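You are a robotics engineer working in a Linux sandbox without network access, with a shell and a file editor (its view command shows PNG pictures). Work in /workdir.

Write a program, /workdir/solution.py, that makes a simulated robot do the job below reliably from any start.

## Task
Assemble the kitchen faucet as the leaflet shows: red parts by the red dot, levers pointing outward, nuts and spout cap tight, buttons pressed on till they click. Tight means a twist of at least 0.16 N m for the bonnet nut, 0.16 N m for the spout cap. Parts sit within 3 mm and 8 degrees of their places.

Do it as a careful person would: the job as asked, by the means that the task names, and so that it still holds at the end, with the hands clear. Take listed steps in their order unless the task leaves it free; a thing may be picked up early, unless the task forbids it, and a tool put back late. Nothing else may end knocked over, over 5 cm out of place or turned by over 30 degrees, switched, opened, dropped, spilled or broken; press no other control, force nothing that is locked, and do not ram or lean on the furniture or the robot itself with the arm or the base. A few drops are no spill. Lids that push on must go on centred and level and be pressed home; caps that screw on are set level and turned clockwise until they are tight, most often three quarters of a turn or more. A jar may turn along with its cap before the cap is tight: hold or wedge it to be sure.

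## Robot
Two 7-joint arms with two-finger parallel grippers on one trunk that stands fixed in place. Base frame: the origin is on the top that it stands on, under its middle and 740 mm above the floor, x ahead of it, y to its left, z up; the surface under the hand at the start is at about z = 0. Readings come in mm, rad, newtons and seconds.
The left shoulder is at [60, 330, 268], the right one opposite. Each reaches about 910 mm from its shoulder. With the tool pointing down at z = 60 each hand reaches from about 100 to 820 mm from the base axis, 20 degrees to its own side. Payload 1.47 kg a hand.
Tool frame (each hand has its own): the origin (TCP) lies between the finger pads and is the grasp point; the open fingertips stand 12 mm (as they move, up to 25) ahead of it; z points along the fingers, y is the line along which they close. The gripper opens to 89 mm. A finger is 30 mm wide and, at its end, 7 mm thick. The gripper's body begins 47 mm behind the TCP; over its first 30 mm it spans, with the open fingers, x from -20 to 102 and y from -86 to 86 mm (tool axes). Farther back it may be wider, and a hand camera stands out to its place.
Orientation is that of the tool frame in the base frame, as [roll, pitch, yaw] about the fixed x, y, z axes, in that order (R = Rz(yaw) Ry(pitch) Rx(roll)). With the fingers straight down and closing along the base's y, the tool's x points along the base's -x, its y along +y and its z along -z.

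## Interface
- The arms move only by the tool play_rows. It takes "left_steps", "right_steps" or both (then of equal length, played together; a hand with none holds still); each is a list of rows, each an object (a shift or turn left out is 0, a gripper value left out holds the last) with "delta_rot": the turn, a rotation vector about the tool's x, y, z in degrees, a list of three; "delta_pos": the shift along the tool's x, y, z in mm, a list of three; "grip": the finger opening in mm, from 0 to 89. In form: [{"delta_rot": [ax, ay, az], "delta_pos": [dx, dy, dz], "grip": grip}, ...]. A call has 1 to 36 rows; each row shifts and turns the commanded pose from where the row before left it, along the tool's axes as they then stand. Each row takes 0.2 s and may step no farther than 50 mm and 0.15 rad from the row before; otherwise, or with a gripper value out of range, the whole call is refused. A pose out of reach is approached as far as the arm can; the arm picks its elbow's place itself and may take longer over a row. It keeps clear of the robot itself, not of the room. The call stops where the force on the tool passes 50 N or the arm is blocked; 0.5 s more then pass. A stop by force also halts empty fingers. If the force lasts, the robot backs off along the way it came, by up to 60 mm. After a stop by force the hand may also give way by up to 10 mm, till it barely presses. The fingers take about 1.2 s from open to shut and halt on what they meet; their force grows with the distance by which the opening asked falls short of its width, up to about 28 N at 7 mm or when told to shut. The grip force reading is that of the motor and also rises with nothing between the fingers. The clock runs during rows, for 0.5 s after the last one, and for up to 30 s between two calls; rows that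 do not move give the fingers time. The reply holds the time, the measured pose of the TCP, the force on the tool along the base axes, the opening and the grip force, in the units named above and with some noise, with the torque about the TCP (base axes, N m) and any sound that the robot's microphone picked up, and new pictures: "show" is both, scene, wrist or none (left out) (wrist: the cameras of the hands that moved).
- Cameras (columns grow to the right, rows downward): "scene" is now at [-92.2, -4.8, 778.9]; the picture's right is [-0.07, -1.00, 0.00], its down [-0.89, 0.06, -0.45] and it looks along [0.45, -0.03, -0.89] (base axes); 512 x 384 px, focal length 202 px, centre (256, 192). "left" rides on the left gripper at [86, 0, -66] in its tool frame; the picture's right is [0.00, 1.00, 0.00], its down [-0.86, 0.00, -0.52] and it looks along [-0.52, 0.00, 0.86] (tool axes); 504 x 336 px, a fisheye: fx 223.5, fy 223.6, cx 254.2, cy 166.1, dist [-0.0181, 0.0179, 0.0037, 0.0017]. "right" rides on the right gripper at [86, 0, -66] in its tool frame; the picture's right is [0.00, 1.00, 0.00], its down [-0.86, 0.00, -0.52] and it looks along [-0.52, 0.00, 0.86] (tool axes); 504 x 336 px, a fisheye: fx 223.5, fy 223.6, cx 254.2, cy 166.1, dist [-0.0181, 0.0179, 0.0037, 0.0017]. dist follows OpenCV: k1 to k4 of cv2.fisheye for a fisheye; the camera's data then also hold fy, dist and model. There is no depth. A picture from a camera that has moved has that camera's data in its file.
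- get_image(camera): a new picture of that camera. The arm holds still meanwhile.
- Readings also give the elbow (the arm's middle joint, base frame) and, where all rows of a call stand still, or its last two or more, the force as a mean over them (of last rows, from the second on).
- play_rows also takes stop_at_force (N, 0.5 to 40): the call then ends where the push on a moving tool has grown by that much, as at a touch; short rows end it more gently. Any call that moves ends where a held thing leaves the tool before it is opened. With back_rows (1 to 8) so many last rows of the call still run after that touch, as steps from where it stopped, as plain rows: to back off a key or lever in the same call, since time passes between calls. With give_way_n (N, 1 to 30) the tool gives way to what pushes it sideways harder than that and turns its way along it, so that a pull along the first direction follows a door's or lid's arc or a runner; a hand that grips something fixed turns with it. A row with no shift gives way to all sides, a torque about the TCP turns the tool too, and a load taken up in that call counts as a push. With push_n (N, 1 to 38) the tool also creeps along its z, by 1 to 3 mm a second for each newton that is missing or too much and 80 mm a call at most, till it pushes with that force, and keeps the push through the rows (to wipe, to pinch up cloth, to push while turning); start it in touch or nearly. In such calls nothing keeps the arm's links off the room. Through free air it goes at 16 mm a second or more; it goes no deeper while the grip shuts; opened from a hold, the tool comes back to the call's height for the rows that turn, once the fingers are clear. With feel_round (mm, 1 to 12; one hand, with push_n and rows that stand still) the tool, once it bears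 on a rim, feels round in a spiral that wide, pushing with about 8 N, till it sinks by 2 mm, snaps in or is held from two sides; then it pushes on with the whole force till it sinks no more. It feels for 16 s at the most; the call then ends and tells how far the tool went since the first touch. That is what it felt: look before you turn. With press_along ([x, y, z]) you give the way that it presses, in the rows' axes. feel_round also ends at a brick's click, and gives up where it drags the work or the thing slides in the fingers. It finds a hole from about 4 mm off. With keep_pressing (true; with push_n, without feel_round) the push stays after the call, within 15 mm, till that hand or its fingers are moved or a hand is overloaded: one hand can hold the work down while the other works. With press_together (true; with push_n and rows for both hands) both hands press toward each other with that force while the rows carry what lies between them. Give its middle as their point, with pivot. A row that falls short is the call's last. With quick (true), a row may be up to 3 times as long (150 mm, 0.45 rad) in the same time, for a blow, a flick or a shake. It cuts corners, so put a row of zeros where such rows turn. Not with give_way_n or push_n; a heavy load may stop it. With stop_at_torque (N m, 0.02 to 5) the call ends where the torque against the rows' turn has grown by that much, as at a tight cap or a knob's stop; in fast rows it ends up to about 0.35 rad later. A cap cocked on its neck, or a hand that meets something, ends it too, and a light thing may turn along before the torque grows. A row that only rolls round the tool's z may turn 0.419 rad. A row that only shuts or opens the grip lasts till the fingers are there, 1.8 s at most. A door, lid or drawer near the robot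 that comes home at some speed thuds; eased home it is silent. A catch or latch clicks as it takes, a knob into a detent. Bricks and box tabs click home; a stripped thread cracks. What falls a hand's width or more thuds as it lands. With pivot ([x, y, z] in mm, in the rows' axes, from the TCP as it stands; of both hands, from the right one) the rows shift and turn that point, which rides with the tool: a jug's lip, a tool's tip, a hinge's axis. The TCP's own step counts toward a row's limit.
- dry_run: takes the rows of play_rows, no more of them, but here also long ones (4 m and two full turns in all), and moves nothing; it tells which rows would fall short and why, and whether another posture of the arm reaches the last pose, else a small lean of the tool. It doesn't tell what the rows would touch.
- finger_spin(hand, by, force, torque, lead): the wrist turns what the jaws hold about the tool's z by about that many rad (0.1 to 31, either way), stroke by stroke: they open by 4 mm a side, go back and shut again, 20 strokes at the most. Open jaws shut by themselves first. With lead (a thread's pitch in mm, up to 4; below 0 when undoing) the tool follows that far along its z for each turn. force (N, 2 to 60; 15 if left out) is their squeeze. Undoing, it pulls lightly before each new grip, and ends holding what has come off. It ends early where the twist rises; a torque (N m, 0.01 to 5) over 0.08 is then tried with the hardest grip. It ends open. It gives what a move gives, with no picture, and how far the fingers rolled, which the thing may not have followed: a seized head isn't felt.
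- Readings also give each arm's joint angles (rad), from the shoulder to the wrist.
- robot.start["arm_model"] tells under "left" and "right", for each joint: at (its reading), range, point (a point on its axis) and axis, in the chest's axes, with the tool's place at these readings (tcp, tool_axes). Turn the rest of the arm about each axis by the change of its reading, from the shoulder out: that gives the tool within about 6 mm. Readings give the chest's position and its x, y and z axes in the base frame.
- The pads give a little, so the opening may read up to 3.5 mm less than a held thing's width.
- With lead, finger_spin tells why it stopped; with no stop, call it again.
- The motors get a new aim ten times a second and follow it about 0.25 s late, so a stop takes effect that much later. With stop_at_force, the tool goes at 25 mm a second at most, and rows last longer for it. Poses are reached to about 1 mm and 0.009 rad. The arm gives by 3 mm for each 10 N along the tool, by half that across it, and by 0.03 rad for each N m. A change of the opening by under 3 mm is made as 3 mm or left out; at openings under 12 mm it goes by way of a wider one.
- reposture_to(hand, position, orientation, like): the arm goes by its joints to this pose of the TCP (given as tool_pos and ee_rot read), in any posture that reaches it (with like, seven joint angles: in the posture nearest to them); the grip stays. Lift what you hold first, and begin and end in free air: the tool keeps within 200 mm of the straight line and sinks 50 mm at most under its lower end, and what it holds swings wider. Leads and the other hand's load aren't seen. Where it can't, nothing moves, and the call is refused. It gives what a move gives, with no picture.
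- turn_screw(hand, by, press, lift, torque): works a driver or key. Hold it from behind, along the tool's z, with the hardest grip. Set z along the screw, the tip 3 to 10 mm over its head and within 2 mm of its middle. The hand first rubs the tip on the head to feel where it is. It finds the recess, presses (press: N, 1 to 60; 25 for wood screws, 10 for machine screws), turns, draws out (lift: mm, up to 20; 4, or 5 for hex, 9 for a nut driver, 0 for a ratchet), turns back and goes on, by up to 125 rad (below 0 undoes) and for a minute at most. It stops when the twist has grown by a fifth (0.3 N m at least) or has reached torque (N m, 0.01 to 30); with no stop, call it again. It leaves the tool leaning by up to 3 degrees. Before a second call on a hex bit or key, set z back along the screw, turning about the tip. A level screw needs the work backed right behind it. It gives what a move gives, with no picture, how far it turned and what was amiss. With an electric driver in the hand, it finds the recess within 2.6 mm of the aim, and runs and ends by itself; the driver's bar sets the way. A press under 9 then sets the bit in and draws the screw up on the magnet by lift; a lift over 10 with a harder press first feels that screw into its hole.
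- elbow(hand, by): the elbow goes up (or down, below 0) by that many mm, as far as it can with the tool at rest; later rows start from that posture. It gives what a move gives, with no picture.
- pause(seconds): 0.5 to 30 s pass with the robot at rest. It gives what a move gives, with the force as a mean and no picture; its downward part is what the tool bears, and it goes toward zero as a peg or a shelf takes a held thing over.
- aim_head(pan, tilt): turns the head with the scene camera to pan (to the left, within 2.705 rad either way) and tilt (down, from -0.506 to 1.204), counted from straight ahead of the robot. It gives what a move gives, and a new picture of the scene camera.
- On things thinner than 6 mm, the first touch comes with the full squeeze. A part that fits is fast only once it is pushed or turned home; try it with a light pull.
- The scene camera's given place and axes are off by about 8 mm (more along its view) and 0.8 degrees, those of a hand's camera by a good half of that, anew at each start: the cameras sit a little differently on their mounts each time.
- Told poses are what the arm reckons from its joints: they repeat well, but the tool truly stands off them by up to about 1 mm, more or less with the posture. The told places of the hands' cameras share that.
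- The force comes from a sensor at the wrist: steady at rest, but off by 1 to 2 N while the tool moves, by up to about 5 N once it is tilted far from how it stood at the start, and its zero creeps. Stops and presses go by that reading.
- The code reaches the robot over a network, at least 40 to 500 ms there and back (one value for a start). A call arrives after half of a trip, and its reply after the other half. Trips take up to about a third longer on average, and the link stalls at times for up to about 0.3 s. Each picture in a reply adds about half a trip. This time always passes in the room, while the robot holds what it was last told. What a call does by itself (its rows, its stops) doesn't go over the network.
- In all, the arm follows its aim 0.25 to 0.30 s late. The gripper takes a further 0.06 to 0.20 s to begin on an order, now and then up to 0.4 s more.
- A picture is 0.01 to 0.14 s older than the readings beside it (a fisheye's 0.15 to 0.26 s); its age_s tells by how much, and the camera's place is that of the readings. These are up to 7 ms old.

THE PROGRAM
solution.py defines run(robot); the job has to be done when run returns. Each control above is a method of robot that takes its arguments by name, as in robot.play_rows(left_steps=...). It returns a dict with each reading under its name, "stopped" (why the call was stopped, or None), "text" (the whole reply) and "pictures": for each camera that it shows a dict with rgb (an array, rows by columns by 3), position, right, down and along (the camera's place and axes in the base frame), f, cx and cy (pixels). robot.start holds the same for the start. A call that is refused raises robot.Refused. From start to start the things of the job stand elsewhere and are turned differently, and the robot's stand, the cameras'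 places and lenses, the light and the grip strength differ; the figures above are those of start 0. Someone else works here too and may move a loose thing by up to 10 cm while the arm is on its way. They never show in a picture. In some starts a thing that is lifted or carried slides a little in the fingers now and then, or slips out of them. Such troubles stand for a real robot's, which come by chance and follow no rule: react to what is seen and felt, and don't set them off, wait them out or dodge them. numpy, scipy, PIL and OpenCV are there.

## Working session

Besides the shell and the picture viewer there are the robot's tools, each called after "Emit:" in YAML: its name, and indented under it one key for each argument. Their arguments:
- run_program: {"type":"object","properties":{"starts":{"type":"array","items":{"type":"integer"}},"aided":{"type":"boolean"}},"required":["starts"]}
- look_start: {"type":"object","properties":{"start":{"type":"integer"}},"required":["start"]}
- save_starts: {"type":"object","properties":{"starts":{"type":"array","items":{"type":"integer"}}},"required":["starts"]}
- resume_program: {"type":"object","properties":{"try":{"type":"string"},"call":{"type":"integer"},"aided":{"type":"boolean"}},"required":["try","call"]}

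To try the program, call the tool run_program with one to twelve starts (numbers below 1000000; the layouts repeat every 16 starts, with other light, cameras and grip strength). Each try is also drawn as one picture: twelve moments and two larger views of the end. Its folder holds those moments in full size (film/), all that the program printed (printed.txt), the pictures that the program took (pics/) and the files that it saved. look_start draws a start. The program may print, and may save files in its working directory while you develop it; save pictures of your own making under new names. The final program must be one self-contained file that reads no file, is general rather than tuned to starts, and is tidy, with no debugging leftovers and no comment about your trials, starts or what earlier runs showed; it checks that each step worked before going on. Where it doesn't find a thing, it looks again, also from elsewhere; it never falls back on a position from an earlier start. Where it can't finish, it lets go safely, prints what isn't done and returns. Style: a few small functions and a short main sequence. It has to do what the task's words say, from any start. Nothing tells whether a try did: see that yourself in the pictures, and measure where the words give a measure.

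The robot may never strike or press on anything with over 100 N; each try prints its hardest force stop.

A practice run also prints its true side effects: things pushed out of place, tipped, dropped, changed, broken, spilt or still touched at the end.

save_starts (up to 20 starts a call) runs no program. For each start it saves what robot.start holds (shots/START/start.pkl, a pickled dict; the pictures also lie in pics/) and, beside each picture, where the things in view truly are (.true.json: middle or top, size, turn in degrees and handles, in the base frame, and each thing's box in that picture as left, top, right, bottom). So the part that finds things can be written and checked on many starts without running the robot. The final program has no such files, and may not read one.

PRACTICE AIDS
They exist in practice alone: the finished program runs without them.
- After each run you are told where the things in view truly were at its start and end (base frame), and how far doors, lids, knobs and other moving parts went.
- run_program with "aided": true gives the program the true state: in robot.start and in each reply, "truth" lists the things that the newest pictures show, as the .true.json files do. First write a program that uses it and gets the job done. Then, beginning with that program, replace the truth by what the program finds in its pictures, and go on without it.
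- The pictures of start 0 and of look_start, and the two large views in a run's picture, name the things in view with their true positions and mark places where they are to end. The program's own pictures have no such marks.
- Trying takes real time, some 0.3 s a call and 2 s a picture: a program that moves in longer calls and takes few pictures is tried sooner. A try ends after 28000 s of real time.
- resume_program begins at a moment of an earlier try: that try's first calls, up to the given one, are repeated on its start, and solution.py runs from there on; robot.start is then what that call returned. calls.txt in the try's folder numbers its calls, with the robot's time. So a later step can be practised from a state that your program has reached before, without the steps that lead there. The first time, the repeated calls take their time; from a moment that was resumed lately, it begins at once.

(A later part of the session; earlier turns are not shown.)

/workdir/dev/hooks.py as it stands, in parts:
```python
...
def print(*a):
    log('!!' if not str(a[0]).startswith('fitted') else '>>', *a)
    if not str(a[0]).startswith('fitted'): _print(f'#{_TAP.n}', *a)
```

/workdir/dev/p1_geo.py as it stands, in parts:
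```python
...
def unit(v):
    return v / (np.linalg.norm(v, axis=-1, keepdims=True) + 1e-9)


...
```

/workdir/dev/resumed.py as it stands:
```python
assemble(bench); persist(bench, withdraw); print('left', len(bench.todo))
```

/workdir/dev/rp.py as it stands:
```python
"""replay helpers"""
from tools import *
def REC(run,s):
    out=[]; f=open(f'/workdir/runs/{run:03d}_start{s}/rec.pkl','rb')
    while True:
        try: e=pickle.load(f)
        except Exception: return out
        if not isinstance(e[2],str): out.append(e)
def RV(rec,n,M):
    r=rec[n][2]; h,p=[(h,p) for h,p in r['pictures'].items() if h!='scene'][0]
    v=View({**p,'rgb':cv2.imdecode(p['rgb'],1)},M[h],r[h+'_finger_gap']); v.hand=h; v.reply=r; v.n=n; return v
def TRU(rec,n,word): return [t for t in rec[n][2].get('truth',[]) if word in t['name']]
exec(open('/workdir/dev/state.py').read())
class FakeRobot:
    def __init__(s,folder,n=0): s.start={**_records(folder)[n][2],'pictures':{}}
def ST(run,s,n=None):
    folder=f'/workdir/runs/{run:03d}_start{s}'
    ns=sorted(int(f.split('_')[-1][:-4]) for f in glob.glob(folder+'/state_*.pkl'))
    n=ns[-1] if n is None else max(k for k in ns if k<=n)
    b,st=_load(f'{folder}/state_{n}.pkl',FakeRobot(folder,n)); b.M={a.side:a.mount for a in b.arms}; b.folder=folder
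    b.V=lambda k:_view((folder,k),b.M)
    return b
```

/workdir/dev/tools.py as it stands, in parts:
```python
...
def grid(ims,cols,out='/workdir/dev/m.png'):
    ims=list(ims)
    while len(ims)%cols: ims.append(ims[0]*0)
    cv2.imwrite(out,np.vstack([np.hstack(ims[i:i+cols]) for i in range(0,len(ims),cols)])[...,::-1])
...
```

View /workdir/dev/m.png

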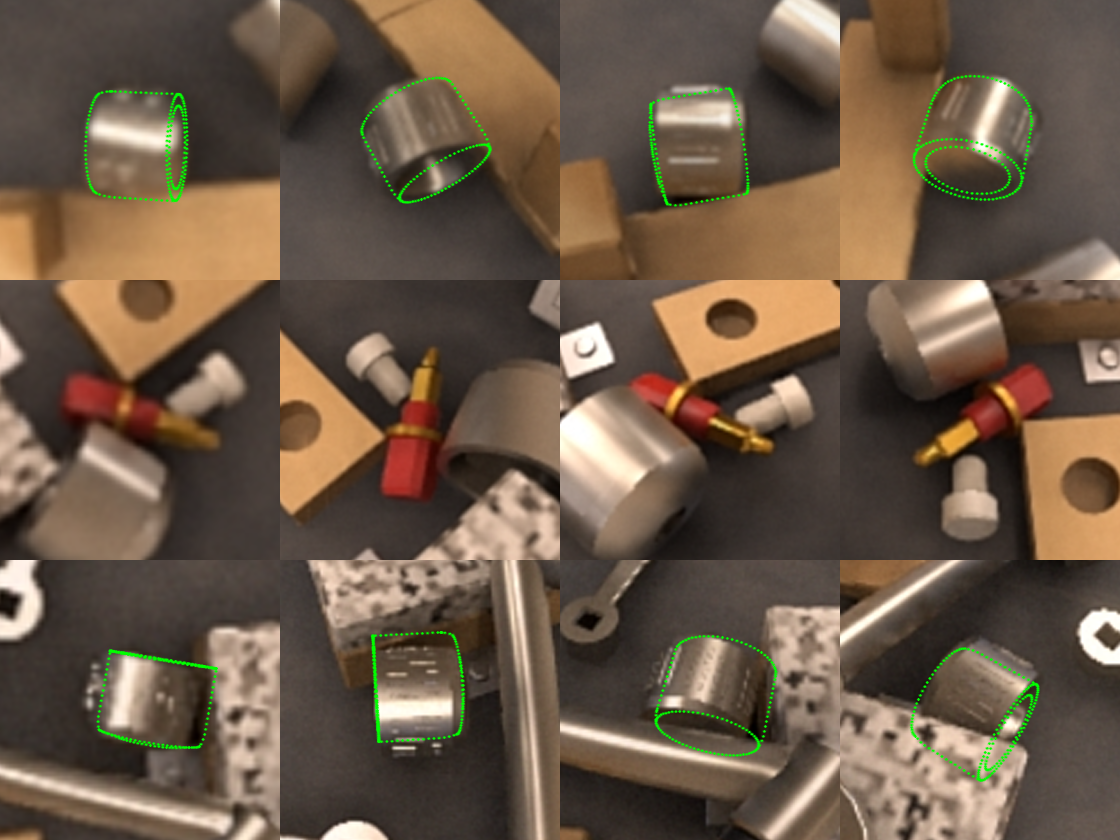

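```bash
cd /workdir/dev; sed -i 's/^exec(open(.\/workdir\/dev\/state.py.).read())$/&\nrecords,view_of=_records,_view/' rp.py; python3 - <<'E'
from rp import *
rec=records('/workdir/runs/024_start11')
m=rec[0][2]['arm_model']; print(m.keys())
for side in 'left','right':
    print(side,{k:v for k,v in m[side].items() if k!='joints'})
    for j in m[side].get('joints',[]): print('  ',j)
for n in 119,125,129,270,280,283,621,624,626,640,672:
    r=rec[n][2]
    while 'left_joint angles' not in r: n-=1; r=rec[n][2]
    s='left' if n<300 else 'right'
    print(n,s,r[s+'_joint angles'],r[s+'_elbow'],r[s+'_tool_pos'])
E
grep -E "centre_spout>" ../runs/024_start14/log.txt | cut -c1-170
```

```text
dict_keys(['left', 'right'])
left {'at': [1.11247, -0.53215, -0.42813, 2.02877, -0.21258, 1.60343, -2.411], 'range': [[-3.05433, 3.05433], [-2.02458, 2.05949], [-3.05433, 3.05433], [-0.05236, 3.15905], [-3.05433, 3.05433], [-1.65806, 3.10669], [-3.05433, 3.05433]], 'point': [[60.0, 330.0, 0.0], [60.0, 330.0, 0.0], [-5.8, 463.3, 252.5], [32.0, 436.1, 276.8], [295.9, 221.4, 363.8], [295.9, 221.4, 363.8], [352.6, 170.7, 266.8]], 'axis': [[0.0, 0.0, -1.0], [0.8968, 0.4425, 0.0], [0.2245, -0.455, -0.8617], [0.6576, 0.7233, -0.2106], [-0.7443, 0.667, -0.033], [0.6674, 0.7447, 0.0002], [-0.0004, 0.0001, 1.0]], 'slides': [False, False, False, False, False, False, False], 'tcp': [352.6, 170.7, 117.0], 'tool_axes': [[-1.0, 0.0, -0.0004], [0.0, 1.0, -0.0001], [0.0004, -0.0001, -1.0]]}
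right {'at': [1.01578, -0.34069, -0.3358, 1.79664, -0.11065, 1.66749, -2.45376], 'range': [[-3.05433, 3.05433], [-2.02458, 2.05949], [-3.05433, 3.05433], [-0.05236, 3.15905], [-3.05433, 3.05433], [-1.65806, 3.10669], [-3.05433, 3.05433]], 'point': [[60.0, -330.0, 0.0], [60.0, -330.0, 0.0], [8.4, -413.2, 276.2], [47.7, -382.6, 292.8], [310.9, -177.6, 402.4], [310.9, -177.6, 402.4], [369.6, -129.4, 305.4]], 'axis': [[0.0, 0.0, 1.0], [-0.8499, 0.5269, 0.0], [-0.1761, -0.284, 0.9425], [-0.6389, 0.7614, 0.1101], [0.7693, 0.6316, 0.0963], [-0.6345, 0.7729, 0.0002], [-0.0003, 0.0, -1.0]], 'slides': [False, False, False, False, False, False, False], 'tcp': [369.6, -129.4, 155.6], 'tool_axes': [[-1.0, 0.0005, 0.0003], [0.0005, 1.0, 0.0], [-0.0003, 0.0, -1.0]]}
119 left [2.361, -0.731, -1.492, 2.197, -0.808, 1.185, -0.284] [234.0, 427.9, 489.0] [400.2, 52.6, 154.8]
125 left [2.028, -0.756, -1.862, 2.182, -0.934, 0.958, 0.113] [199.1, 498.1, 471.1] [523.4, 289.8, 63.3]
129 left [1.936, -0.7, -1.724, 2.176, -0.843, 1.025, 0.08] [177.9, 493.0, 487.0] [522.5, 287.6, 107.8]
270 left [1.403, 0.956, -1.473, 2.047, 1.044, 1.229, -2.199] [151.9, 100.2, 432.9] [542.7, 245.2, 107.6]
280 left [1.876, 1.283, -1.567, 1.564, 1.278, 1.573, 0.314] [25.2, 46.1, 350.9] [400.3, -152.0, 125.8]
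283 left [1.869, 1.236, -1.593, 1.532, 1.234, 1.607, 0.33] [29.1, 50.2, 365.1] [400.0, -152.0, 155.4]
621 right [-2.149, 0.227, 1.121, 2.805, -1.796, -0.473, 1.684] [50.9, -429.9, 548.2] [368.9, -428.3, 90.1]
624 right [-1.845, -0.826, 1.014, 2.482, -2.094, -1.107, 1.995] [156.1, -153.0, 487.0] [377.5, -412.2, 198.7]
624 right [-1.845, -0.826, 1.014, 2.482, -2.094, -1.107, 1.995] [156.1, -153.0, 487.0] [377.5, -412.2, 198.7]
637 right [-3.054, -0.278, 1.567, 1.723, -2.833, -1.347, 2.817] [144.8, -375.0, 550.0] [185.7, -667.2, 322.4]
672 right [-1.838, -0.255, 1.023, 2.674, -2.002, -0.682, 1.929] [115.8, -295.9, 557.8] [371.3, -422.6, 118.9]
#563 t=1240 R fit>centre_spout>travel 9  p=[250.3  -0.6 201. ] yaw=0 F=[ 0.2 -0.2  0.4] Tz=0.03 g=79.7 
#564 t=1242 R fit>centre_spout>move 8 {'stop_at_force': 8} p=[250.9   0.5 161.9] yaw=-0 F=[ 0.2 -0.4  0.3] Tz=0.03 g=79.7 
#565 t=1244 R fit>centre_spout>grip 1  p=[250.8   3.7 162.5] yaw=-0 F=[ 1.   7.5 -2.1] Tz=0.02 g=25.9 
#566 t=1246 R fit>centre_spout>grip 1  p=[250.9   4.2 162.6] yaw=-0 F=[ 0.5 -0.2  0.5] Tz=0.03 g=59.5 
#567 t=1247 R fit>centre_spout>move 1  p=[250.6  -2.9 201.1] yaw=-0 F=[ 0.6 -0.2  0. ] Tz=0.02 g=59.5 
```

```bash
cd /workdir/dev; cat > t36.py <<'E'
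from rp import *
import matplotlib; matplotlib.use('Agg'); import matplotlib.pyplot as plt
fig,ax=plt.subplots(4,1,figsize=(13,10))
for k,(f,side) in enumerate(product(('024_start11','024_start14'),('left','right'))):
    rec=records('/workdir/runs/'+f); R=[(n,r[2]) for n,r in enumerate(rec) if side+'_joint angles' in r[2] and n<700]
    N=[n for n,_ in R]; J=np.array([r[side+'_joint angles'] for _,r in R]); sh=np.array([60,330*(1 if side=='left' else -1),268])
    E=np.array([r[side+'_elbow'] for _,r in R])-sh; W=np.array([np.array(r[side+'_tool_pos'])-Rotation.from_euler('xyz',r[side+'_ee_rot']).as_matrix()[:,2]*247 for _,r in R])-sh
    u=unit(W); up=unit([0,0,1]-u*u[:,2:]); lat=np.cross(up,u); sw=np.arctan2((E*lat).sum(1),(E*up).sum(1))*(1 if side=='left' else -1)
    for j in 0,1,2,4,5: ax[k].plot(N,J[:,j],label=f'J{j+1}',lw=0.8)
    ax[k].plot(N,sw,'k',label='swivel'); ax[k].grid(); ax[k].set_title(f+side)
ax[0].legend(ncol=6); plt.tight_layout(); plt.savefig('m.png',dpi=85)
E
python3 t36.py 2>&1 | tail -2
```

```text
    ^^^^^^^^^^^^^^^^^
ModuleNotFoundError: No module named 'matplotlib'
```

```bash
cd /workdir; ls; ls dev; wc -l dev/p*.py; cat dev/mk.sh
```

```text
dev
pics
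runs
shots
solution.py
start0
M0.pkl
ba.py
base.py
cal0.pkl
cal1.pkl
cal10.pkl
cal11.pkl
cal12.pkl
cal13.pkl
cal14.pkl
cal15.pkl
cal2.pkl
cal3.pkl
cal4.pkl
cal5.pkl
cal6.pkl
cal7.pkl
cal8.pkl
cal9.pkl
cand0.pkl
cand1.pkl
cand10.pkl
cand11.pkl
cand12.pkl
cand13.pkl
cand14.pkl
cand15.pkl
cand2.pkl
cand3.pkl
cand4.pkl
cand5.pkl
cand6.pkl
cand7.pkl
cand8.pkl
cand9.pkl
col.pkl
core0.py
data.py
e1.py
e2.py
e3.py
e4.py
e5.py
e6.py
ed.py
exper.py
fallen1600.pkl
fallen1607.pkl
fur0.pkl
fur1.pkl
fur10.pkl
fur11.pkl
fur12.pkl
fur13.pkl
fur14.pkl
fur15.pkl
fur2.pkl
fur3.pkl
fur4.pkl
fur5.pkl
fur6.pkl
fur7.pkl
fur8.pkl
fur9.pkl
g1.py
hooks.py
known1600.pkl
known1607.pkl
lay.py
lg
m.png
m2.png
m3.png
mk.sh
mon.txt
mont.py
o1.txt
o2.txt
p1_geo.py
p2_view.py
p3_things.py
p4_find.py
p5_arm.py
p6_bench.py
p7_take.py
p8_fit.py
resumed.py
rp.py
s1.py
s2.py
sp0.pkl
sp1.pkl
sp10.pkl
sp11.pkl
sp12.pkl
sp13.pkl
sp14.pkl
sp15.pkl
sp2.pkl
sp3.pkl
sp4.pkl
sp5.pkl
sp6.pkl
sp7.pkl
sp8.pkl
sp9.pkl
state.py
suffix.py
t1.py
t10.py
t11.py
t12.py
t13.py
t14.py
t15.py
t16.py
t17.py
t18.py
t19.py
t2.py
t20.py
t21.py
t22.py
t23.py
t24.py
t25.py
t26.py
t27.py
t28.py
t29.py
t3.py
t30.py
t31.py
t32.py
t33.py
t34.py
t35.py
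t36.py
t4.py
t5.py
t6.py
t7.py
t8.py
t9.py
tools.py
v1
vis.py
w1.py
w2.py
w3.py
world0.pkl
world1.pkl
world10.pkl
world11.pkl
world12.pkl
world13.pkl
world14.pkl
world15.pkl
world2.pkl
world3.pkl
world4.pkl
world5.pkl
world6.pkl
world7.pkl
world8.pkl
world9.pkl
  149 dev/p1_geo.py
  160 dev/p2_view.py
  125 dev/p3_things.py
  110 dev/p4_find.py
  171 dev/p5_arm.py
  246 dev/p6_bench.py
  233 dev/p7_take.py
  232 dev/p8_fit.py
 1426 total
#!/bin/bash
cd /workdir
python3 - "$1" <<'P'
import glob,sys
s='\n\n\n'.join(open(f).read().strip('\n') for f in sorted(glob.glob('dev/p[1-8]_*.py')))+'\n'
open('solution.py','w').write(s if sys.argv[1]=='final' else s+open('dev/suffix.py').read())
P
python3 -c "exec(open('solution.py').read())" && wc solution.py
```

```bash
cd /workdir/dev; cat p1_geo.py p2*.py p3*.py
```

```text
"""Assembles the kitchen faucet: finds the parts with the hand cameras and fits them in the leaflet's order."""
from collections import namedtuple
from copy import copy
from functools import lru_cache
from heapq import heappop, heappush
from itertools import islice, product

import cv2
import numpy as np
from scipy.optimize import least_squares
from scipy.spatial import cKDTree
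from scipy.spatial.transform import Rotation

# ---------------------------------------------------------------- poses (4 x 4, mm and degrees)


def shift(x=0.0, y=0.0, z=0.0):
    T = np.eye(4)
    T[:3, 3] = x, y, z
    return T


def twist(v):
    """Poses from [shift, rotation vector] in the last axis of v."""
    v = np.asarray(v, float)
    T = np.zeros(v.shape[:-1] + (4, 4))
    T[..., :3, :3] = Rotation.from_rotvec(v[..., 3:], degrees=True).as_matrix()
    T[..., :3, 3], T[..., 3, 3] = v[..., :3], 1
    return T


def turn(x=0.0, y=0.0, z=0.0):
    return twist([0, 0, 0, x, y, z])


def untwist(T):
    return np.r_[T[:3, 3], Rotation.from_matrix(T[:3, :3]).as_rotvec(degrees=True)]


def apply(T, points):
    return points @ np.swapaxes(T[..., :3, :3], -1, -2) + T[..., None, :3, 3]


def place_of(T, point):
    return T[:3, :3] @ point + T[:3, 3]


def unit(v):
    return v / (np.linalg.norm(v, axis=-1, keepdims=True) + 1e-9)


def heading(v):
    return np.degrees(np.arctan2(v[1], v[0]))


def lean_of(axis):
    """The angle between an axis and the vertical."""
    return np.degrees(np.arccos(np.clip(axis[2], -1, 1)))


inv, norm = np.linalg.inv, np.linalg.norm
RANDOM = np.random.default_rng(0)

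# ---------------------------------------------------------------- shapes


def polygon(count):
    a = (np.arange(count) + 0.5) * 2 * np.pi / count
    return np.c_[np.cos(a), np.sin(a)]


ROUND, SQUARE, HEXAGON = polygon(24), polygon(4) * 2 ** 0.5, polygon(6) / 0.75 ** 0.5


def loft(colour, profile, section=ROUND, slot=0.0, at=np.eye(4)):
    """A surface through rings of (radius, height) with that cross section, drawn apart along y by slot."""
    rings = [np.c_[r * section + [0, slot] * np.sign(section), np.full(len(section), z)] for r, z in profile]
    return colour, apply(at, np.array(rings))


def rod(colour, radius, z0, z1, **form):
    return loft(colour, [(0, z0), (radius, z0), (radius, z1), (0, z1)], **form)


def box(colour, x0, x1, y0, y1, z0, z1, at=np.eye(4)):
    middle = at @ shift((x0 + x1) / 2, (y0 + y1) / 2)
    return rod(colour, (x1 - x0) / 2, z0, z1, section=SQUARE * [1, (y1 - y0) / (x1 - x0)], at=middle)


def edge_samples(rings, spacing):
    """Points along a loft's edges, each with its direction and the normals of both faces."""
    ahead = np.roll(rings, -1, 1)
    normal = unit(np.cross(ahead[:-1] - rings[1:], ahead[1:] - rings[:-1]))
    padded = np.concatenate([normal[:1], normal, normal[-1:]])
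    hoops = np.stack([rings, ahead, padded[:-1], padded[1:]], 2)
    ribs = np.stack([rings[:-1], rings[1:], normal, np.roll(normal, 1, 1)], 2)
    for a, b, left, right in np.concatenate([hoops, ribs]).reshape(-1, 4, 3):
        count = int(np.ceil(norm(b - a) / spacing - 0.05)) if left @ right < 0.9999 else 0
        for f in (np.arange(count) + 0.5) / max(count, 1):
            yield a + f * (b - a), unit(b - a), left, right


class Shape:
    """A thing's surface: as coloured triangles, as the edges that a camera may see, and as points to keep off."""

    def __init__(self, *lofts, spacing=2.0):
        faces, colours = [], []
        for colour, rings in lofts:
            ahead = np.roll(rings, -1, 1)
            for corners in (rings[:-1], ahead[:-1], ahead[1:]), (rings[:-1], ahead[1:], rings[1:]):
                faces += list(np.stack(corners, 2).reshape(-1, 3, 3))
            colours += [colour] * (len(faces) - len(colours))
        faces = np.array(faces)
        area = norm(np.cross(faces[:, 1] - faces[:, 0], faces[:, 2] - faces[:, 0]), axis=1) / 2
        self.faces, self.colours, self.area = faces[area > 0.01], np.array(colours)[area > 0.01], area[area > 0.01]
        self.edges = np.array([e for _, rings in lofts for e in edge_samples(rings, spacing)])
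        picked = np.searchsorted(np.cumsum(area), np.arange(1, area.sum(), 4 * spacing ** 2))
        inside = np.einsum('ij,ijk->ik', RANDOM.dirichlet([1, 1, 1], len(picked)), faces[picked])
        self.points = np.concatenate([self.edges[:, 0], inside])
        self.middle = (self.points.min(0) + self.points.max(0)) / 2

    def joined(self, other, T):
        """This shape with the other one added at T."""
        whole, edges = copy(self), other.edges @ T[:3, :3].T
        edges[:, 0] += T[:3, 3]
        for name, more in dict(faces=apply(T, other.faces), points=apply(T, other.points), edges=edges,
                               colours=other.colours, area=other.area).items():
            setattr(whole, name, np.concatenate([getattr(self, name), more]))
        return whole

    def outline(self, eye, others=()):
        """The silhouette and crease points seen from eye, with their directions."""
        point, _, left, right = self.edges.transpose(1, 0, 2)
        a, b = ((eye - point) * left).sum(1) > 0, ((eye - point) * right).sum(1) > 0
        edges = self.edges[(a != b) | (a & ((left * right).sum(1) < 0.6))]
        lifted = edges[:, 0] + 0.15 * unit(edges[:, 2] + edges[:, 3])
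        return edges[~hidden(eye, lifted, np.concatenate([self.faces, *others]))][:, :2]


def hidden(eye, points, faces):
    """Which points lie behind one of the triangles."""
    a, b, c = (faces - eye).transpose(1, 0, 2)
    sides = np.array([np.cross(b, c), np.cross(c, a), np.cross(a, b)])
    volume, rays = (a * sides[0]).sum(1), np.float32(points - eye)
    sides = np.float32(sides[:, volume < -1e-6] / volume[volume < -1e-6, None]).transpose(0, 2, 1)
    shares = (some @ sides for some in np.array_split(rays, len(rays) // 100 + 1))
    return np.concatenate([((u >= 0) & (v >= 0) & (w >= 0) & (u + v + w > 1.001)).any(1) for u, v, w in shares])


# ---------------------------------------------------------------- pictures

MOUNT = shift(86.4, 0, -66.4) @ turn(y=-31.13) @ turn(z=90)


def fingertip(gap):
    """How far the fingertips stand ahead of the tool's origin."""
    return np.sqrt(55 ** 2 - ((gap - 18) / 2) ** 2) - 29.7


def finger_faces(gap):
    """Triangles that enclose what the hand camera sees of its own gripper, in the tool frame."""
    y, tip = gap / 2, fingertip(gap)
    side = [box('', -16, 16, y - 0.7, y + 9, tip - 45, tip + 1), box('', -17, 17, y, y + 30, tip - 70, tip - 36)]
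    side = Shape(*side, spacing=100).faces
    return np.concatenate([side, apply(turn(z=180), side)])


def slope_of(rgb):
    """The change of each colour along the columns and rows, as a share of the brightness around."""
    level = 32 * (cv2.GaussianBlur(rgb.mean(2), (0, 0), 4)[..., None] + 40)
    return np.dstack([cv2.Scharr(rgb, -1, 1, 0), cv2.Scharr(rgb, -1, 0, 1)]) / level


def grain_of(slope):
    """The edges' normals as vectors at twice their angle: near 1 long on an edge, near 0 elsewhere."""
    gx, gy = slope[..., :3], slope[..., 3:]
    grain = np.dstack([(gx * gx - gy * gy).mean(2), 2 * (gx * gy).mean(2)])
    return grain / (norm(grain, axis=2, keepdims=True) + 0.025 ** 2)


class View:
    """A picture from a hand camera; mount is that camera's own correction, shared by its views."""

    def __init__(self, picture, mount, gap):
        self.picture, self.mount, self.told = picture, mount, np.eye(4)
        self.told[:3] = np.transpose([picture[k] for k in ('right', 'down', 'along', 'position')])
        self.tool = self.told @ inv(MOUNT)
        self.fingers = apply(self.tool, finger_faces(gap))
        self.grey = np.median(picture['rgb'][20:230, 100:400], (0, 1)) + 5

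    @property
    def rgb(self):
        return cv2.GaussianBlur(np.float32(self.picture['rgb']), (0, 0), 0.7)

    @property
    @lru_cache(6)
    def slope(self):
        return slope_of(self.rgb)

    @property
    @lru_cache(10)
    def grain(self):
        return grain_of(self.slope)

    @property
    def camera(self):
        return self.told @ self.mount

    def pixels(self, points):
        """Where points given in the camera's frame show in the picture."""
        p = self.picture
        r = norm(points[..., :2], axis=-1) + 1e-9
        a = np.arctan2(r, points[..., 2])
        a = a * np.polyval([*p['dist'][::-1], 1], a * a)
        return points[..., :2] * (a / r)[..., None] * [p['f'], p['fy']] + [p['cx'], p['cy']]

    def project(self, T, points):
        return self.pixels(apply(inv(self.camera) @ T, points))

    def covers(self, uv):
        u, v = uv[..., 0] - self.picture['cx'], uv[..., 1] - self.picture['cy']
        return (np.hypot(u, v) < 243) & (v > -162) & (v < 128)

    def mask(self, others=()):
        """The pixels that the fingers or the other triangles take up."""
        mask = np.zeros(self.picture['rgb'].shape[:2], np.uint8)
        faces = apply(inv(self.camera), np.concatenate([self.fingers, *others]))
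        faces = faces[(faces[..., 2] > 0).any(1)]
        rims = faces[:, :, None] + (np.roll(faces, -1, 1) - faces)[:, :, None] * np.arange(6)[:, None] / 6
        for rim in np.int32(np.round(self.pixels(rims.reshape(-1, 18, 3)))):
            cv2.fillPoly(mask, [rim], 255)
        return cv2.dilate(mask, np.ones((5, 5)))

    def outline(self, shape, T, others=()):
        """The edge points of shape at T that this picture should show, with their directions."""
        back = inv(T)
        edges = shape.outline((back @ self.camera)[:3, 3], [apply(back, f) for f in (self.fingers, *others)])
        return edges[self.covers(self.project(T, edges[:, 0]))]

    def trace(self, T, edges):
        """The pixels of edge points, and the unit normals of the edges there."""
        uv = self.project(T, edges[:, 0])
        along = unit(self.project(T, edges[:, 0] + edges[:, 1]) - uv)
        return uv, along[..., ::-1] * [1, -1]


def sample(image, uv):
    if not uv.size:
        return np.zeros(uv.shape[:-1] + image.shape[2:])
    flat = np.float32(uv).reshape(-1, uv.shape[-2] if uv.ndim > 2 else 1, 2)
    return cv2.remap(image, flat, None, cv2.INTER_LINEAR).reshape(uv.shape[:-1] + image.shape[2:])


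def agreement(view, T, edges):
    """For each edge point and pose: 1 where the picture has an edge running the same way, -1 across."""
    uv, n = view.trace(T, edges)
    grain = sample(view.grain, uv)
    return grain[..., 0] * (n[..., 0] ** 2 - n[..., 1] ** 2) + grain[..., 1] * 2 * n[..., 0] * n[..., 1]


def nearest_edges(view, T, edges, reach):
    """For each edge point: the pixel of the picture's edge close by, its normal, and a weight."""
    uv, n = view.trace(T, edges)
    steps = np.arange(-reach - 1, reach + 1.1, 0.5)
    slope = sample(view.slope, uv[:, None] + steps[:, None] * n[:, None])
    across = norm(slope[..., :3] * n[:, None, :1] + slope[..., 3:] * n[:, None, 1:], axis=-1)
    purity = (across / (norm(slope, axis=-1) + 1e-9))[:, 1:-1] ** 4
    before, here, after = across[:, :-2], across[:, 1:-1], across[:, 2:]
    merit = (here >= before) * (here > after) * purity * here / (here + 0.06)
    best = np.arange(len(uv)), (merit * np.exp(-(steps[1:-1] / reach) ** 2)).argmax(1)
    peak = steps[1:-1][best[1]] + np.clip((after - before) / (4 * abs(2 * here - before - after) + 1e-9), -0.25, 0.25)[best]
    return uv + peak[:, None] * n, n, merit[best]


def adjust(shape, views, pose_in, count, reaches=(4, 3, 2, 1.5), others=()):
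    """Finds the count numbers x (each about 1 in size) with which shape at pose_in(x, view) fits the pictures."""
    x = np.zeros(count)
    for reach in reaches:
        edges = [view.outline(shape, pose_in(x, view), others) for view in views]
        found = [nearest_edges(view, pose_in(x, view), e, reach) for view, e in zip(views, edges)]

        def misfit(x):
            miss = [(((view.project(pose_in(x, view), e[:, 0]) - uv) * n).sum(1), weight)
                    for view, e, (uv, n, weight) in zip(views, edges, found)]
            return np.concatenate([x] + [m * np.sqrt(w / (1 + abs(m) * 4 / reach) ** 1.5) for m, w in miss])

        x = least_squares(misfit, x, xtol=1e-3, ftol=1e-4, max_nfev=12).x
    return x


def refine(shape, T, views, spread, frame=None, **options):
    """The pose near T that fits best; spread says how far it may shift along and turn about the frame's axes."""
    frame = shift(*place_of(T, shape.middle)) if frame is None else frame
    free = np.diag(spread)[np.flatnonzero(spread)]

    def pose_in(x, view=None):
        return frame @ twist(x @ free) @ inv(frame) @ T

    return pose_in(adjust(shape, views, pose_in, len(free), **options))


def seek(shape, T, views, spread, frame=None, others=()):
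    """Like refine, but first tries many poses up to twice the spread away."""
    frame = shift(*place_of(T, shape.middle)) if frame is None else frame
    steps = RANDOM.uniform(-2, 2, (3000, 6)) * (np.array(spread) > 0)
    poses = frame @ twist(steps * spread) @ inv(frame) @ T
    marks = np.concatenate([agreement(view, poses, view.outline(shape, T, others)) for view in views], 1)
    best = poses[np.argmax(marks.sum(1) / (marks.shape[1] + 1) - 0.005 * (steps ** 2).sum(1))]
    return refine(shape, best, views, np.minimum(spread, 2), frame, others=others, reaches=(3, 2, 1.5))
# ---------------------------------------------------------------- the things of the job

SOCKET_Y, DOT = 102.0, (-16, 61.2, 62.3)
KEY = np.array([(1, 0.87), (0.63, 1.24)] * 4)[[0, 1, 1, 0] * 2] * np.sign(polygon(8))


def patch(colour, radius, z, **form):
    """A flat mark, or the mouth of a hole, on a level face."""
    return loft(colour, [(radius, z), (radius, z + 0.02), (0, z + 0.02)], **form)


def pillar(colour, radius, z0, z1, **form):
    """A rod that grows out of another face."""
    return loft(colour, [(radius + 0.3, z0), (radius, z0), (radius, z1), (0, z1)], **form)


def sleeve(colour, inner, outer, z0, z1):
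    return loft(colour, [(inner, z0 + 1), (inner, z0), (outer, z0), (outer, z1), (inner, z1), (inner, z0 + 1)])


def cartridge(colour):
    return Shape(loft(colour, [(0, 0), (6.2, 0), (7.5, 2.5), (7.5, 21)], section=KEY),
                 rod('brass', 12.1, 21, 23.7), pillar(colour, 6.9, 23.7, 36),
                 rod('brass', 3.9, 36, 51, section=SQUARE), rod('brass', 2.6, 51, 60))


def button(colour):
    return Shape(loft(colour, [(0, 0), (10.5, 0), (10.5, 11.1), (6, 12.5), (0, 13)]), patch('', 3.8, 0, at=turn(x=180)))


def valve_seat(side):
    at = shift(0, side * SOCKET_Y)
    return (pillar('brass', 13.4, 62.3, 83.6, at=at), patch('', 7.85, 83.6, section=KEY, at=at),
            patch('', 4.6, 0, at=shift(*np.multiply(DOT, [1, side, 1]))))


FAUCET = Shape(box('', -55, 55, -160, 160, 30, 46.4), *(box('', -55, 55, y, y + 24, 0, 30) for y in (-160, 136)),
               loft('', [(28, 47.5), (27.7, 47.5), (27.7, 61.3), (26.7, 62.3), (0, 62.3)], slot=102.4),
               loft('brass', [(13.65, 62.3), (13.35, 62.3), (13.35, 125.8), (7.7, 125.8), (7.7, 70), (0, 70)]),
               *valve_seat(1), *valve_seat(-1), spacing=3)
RACK = Shape(box('brass', -22, 22, -85, 85, 0, 15.8), patch('', 6.4, 15.8),
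             *(patch('', 10.5, 15.8, at=shift(0, y)) for y in (-58, 58)), spacing=4)
STAND = Shape(box('brass', -35, 35, -35, 35, 0, 10.5), box('brass', -35, 15, -165, -35, 0, 10.5),
              pillar('brass', 11.3, 10.5, 47.3), box('brass', -35, -9, -161, -136, 10.5, 60), spacing=4)
LEAFLET = Shape(box('white', 0, 0.5, -210, 210, 0, 297, at=shift(z=3.5) @ turn(y=30)), spacing=6)
TRUNK = Shape(rod('', 50, 0, 12), rod('', 38, 12, 80), box('', -100, 72, -27, 27, 80, 108),
              box('', -32, 14, -17, 17, 0, 450, at=shift(z=108) @ turn(y=-4)),
              *(loft('', [(66, 0), (66, 12), (46, 12), (46, 190), (62, 230), (62, 330), (0, 330)], at=shift(60, y))
                for y in (-330, 330)), spacing=7)


def resting(shape, R, floor=0.0):
    """The pose in which shape, turned by R, lies on the floor around the origin."""
    points = apply(R, shape.points)
    return shift(*-(points.min(0) + points.max(0))[:2] / 2, floor - points[:, 2].min()) @ R


class Handle:
    """A stretch of a part for the fingers: that wide, and between the heights in band along the z of at.

    They close along its y, turned by one of the yaws.
    """

    def __init__(self, width, band, yaws=range(0, 360, 15), at=np.eye(4)):
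        self.width, self.band, self.yaws, self.at = width, band, yaws, at


class Kind:
    """A kind of part.

    handles: it is fitted by the first one; the others serve to pick it up when it has fallen over.
    heights: of its foot on the faucet: seated, where the fit gets close, and clear of all that it slides over.
    least: the merit and the tint from which on it counts as seen.
    period: it looks the same after that turn about its axis (0: it is round).
    pitches: how far it may be nose down when upright; on a bare table it rests at the last one.
    """

    def __init__(self, name, shape, handles, heights, least, period=0, pitches=(0,)):
        self.name, self.shape, self.handles, self.least, self.period = name, shape, handles, least, period
        self.width, self.rest = handles[0].width, resting(shape, turn(y=pitches[-1]))
        self.seated, self.gate, self.clear = heights
        self.upright = [turn(y=pitch) for pitch in pitches]
        rolls = (45, 76, 90, 104, 180, -45, -76, -90, -104)[:9 if period == 360 else 5]
        self.fallen = [turn(x=roll) @ turn(y=pitches[-1] * (roll == 180)) for roll in rolls]

    def rests(self, tilts, floors):
        """For each tilt and floor: the part lying there, turned in all ways that look different."""
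        step = np.clip(250 / norm(self.shape.points - self.shape.middle, axis=1).max(), 4, 12)
        return [[turn(z=yaw) @ resting(self.shape, R, floor)
                 for yaw in np.arange(0, (self.period or 1) if abs(R[2, 2]) > 0.999 else 360, step)]
                for R in tilts for floor in floors]


CARTRIDGES = {colour: Kind(colour + ' cartridge', cartridge(colour),
                           [Handle(7.8, (37.5, 51), range(0, 360, 90)), Handle(24.2, (20.5, 24.5))],
                           (62.8, 83.6, 102), (0.27, 0.12), period=180) for colour in ('red', 'blue')}
BUTTONS = {colour: Kind(colour + ' button', button(colour), [Handle(21, (2, 11.3))], (119.5, 123, 141), (0.6, 0.6))
           for colour in ('red', 'blue')}
NUT = Kind('nut', Shape(rod('brass', 17.05, 0, 15.1, section=HEXAGON), patch('', 8.1, 15.1), patch('', 13.5, 0, at=turn(x=180))),
           [Handle(34.1, (2.5, 15.1), range(30, 360, 60)), Handle(37, (0, 15.1), range(0, 360, 60))],
           (79.5, 88, 136), (0.52, 0.55), period=60)
BELL = Kind('bell', Shape(loft('steel', [(23, 30), (24.5, 0), (25.7, 0), (24.6, 20), (23.7, 33), (18, 38), (15, 39.9),
                                         (7.5, 39.9), (7.5, 36), (0, 36)])),
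            [Handle(49.4, (15, 33)), Handle(50.5, (0, 18))], (62.3, 88, 136), (0.48, 0.75))
DIVERTER = Kind('diverter', Shape(loft('white', [(0, 0), (4.6, 0), (6.05, 2.5), (6.05, 18), (9.5, 18), (9.5, 27), (0, 27)])),
                [Handle(19, (19.3, 27))], (108.3, 125.8, 143), (0.62, 0.5))
RING = Kind('ring', Shape(sleeve('white', 14.85, 21.7, 0, 9.1)), [Handle(43.4, (2, 9.1))], (62.3, 125.8, 150), (0.68, 0.55))
TUBE = shift(z=8.5) @ turn(y=64.8)
SPOUT = Kind('spout', Shape(sleeve('steel', 13.85, 20.2, 0, 41.2), loft('steel', [(8.9, 19), (8.9, 155)], at=TUBE),
                            rod('steel', 11.85, 51.3, 84.2, at=shift(150)), rod('', 8.9, 48.9, 51.3, at=shift(150)), spacing=3),
             [Handle(40.4, (33.3, 41.2), (90, 270)), *(Handle(17.8, (s - 14, s + 14), at=TUBE) for s in (70, 95))],
             (71.5, 125.8, 150), (0.5, 0.5), period=360, pitches=(0, 8, 15, 24, 20))
CAP = Kind('cap', Shape(loft('steel', [(15.6, 12), (15.6, 0), (20, 0), (20, 25.7), (19.1, 29.4), (12, 31), (0, 32)])),
           [Handle(40, (8, 29))], (116, 125.8, 150), (0.55, 0.75))
LEVER = Kind('lever', Shape(rod('steel', 12.9, 0, 15.3), box('steel', 11, 64.6, -6, 6, 0.2, 9.9),
                            patch('', 4, 15.3, section=SQUARE), patch('', 5.1, 0, section=SQUARE, at=turn(x=180))),
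             [Handle(26, (2, 15.3)), Handle(10, (18, 46), (90, 270), shift(z=5) @ turn(y=90)),
              Handle(12, (1, 9.9), (0, 180), shift(30)), Handle(77.5, (1, 9.9), (81, 90, 99, 261, 270, 279), shift(25.85))],
             (102.2, 123, 141), (0.53, 0.7), period=360)

# The leaflet's steps: a kind of part, and its place (1: by the red dot, -1: by the blue dot, 0: the middle post).
STEPS = [(CARTRIDGES['red'], 1), (CARTRIDGES['blue'], -1), (NUT, 1), (NUT, -1), (BELL, 1), (BELL, -1), (DIVERTER, 0),
         (RING, 0), (SPOUT, 0), (CAP, 0), (LEVER, 1), (LEVER, -1), (BUTTONS['red'], 1), (BUTTONS['blue'], -1)]
```

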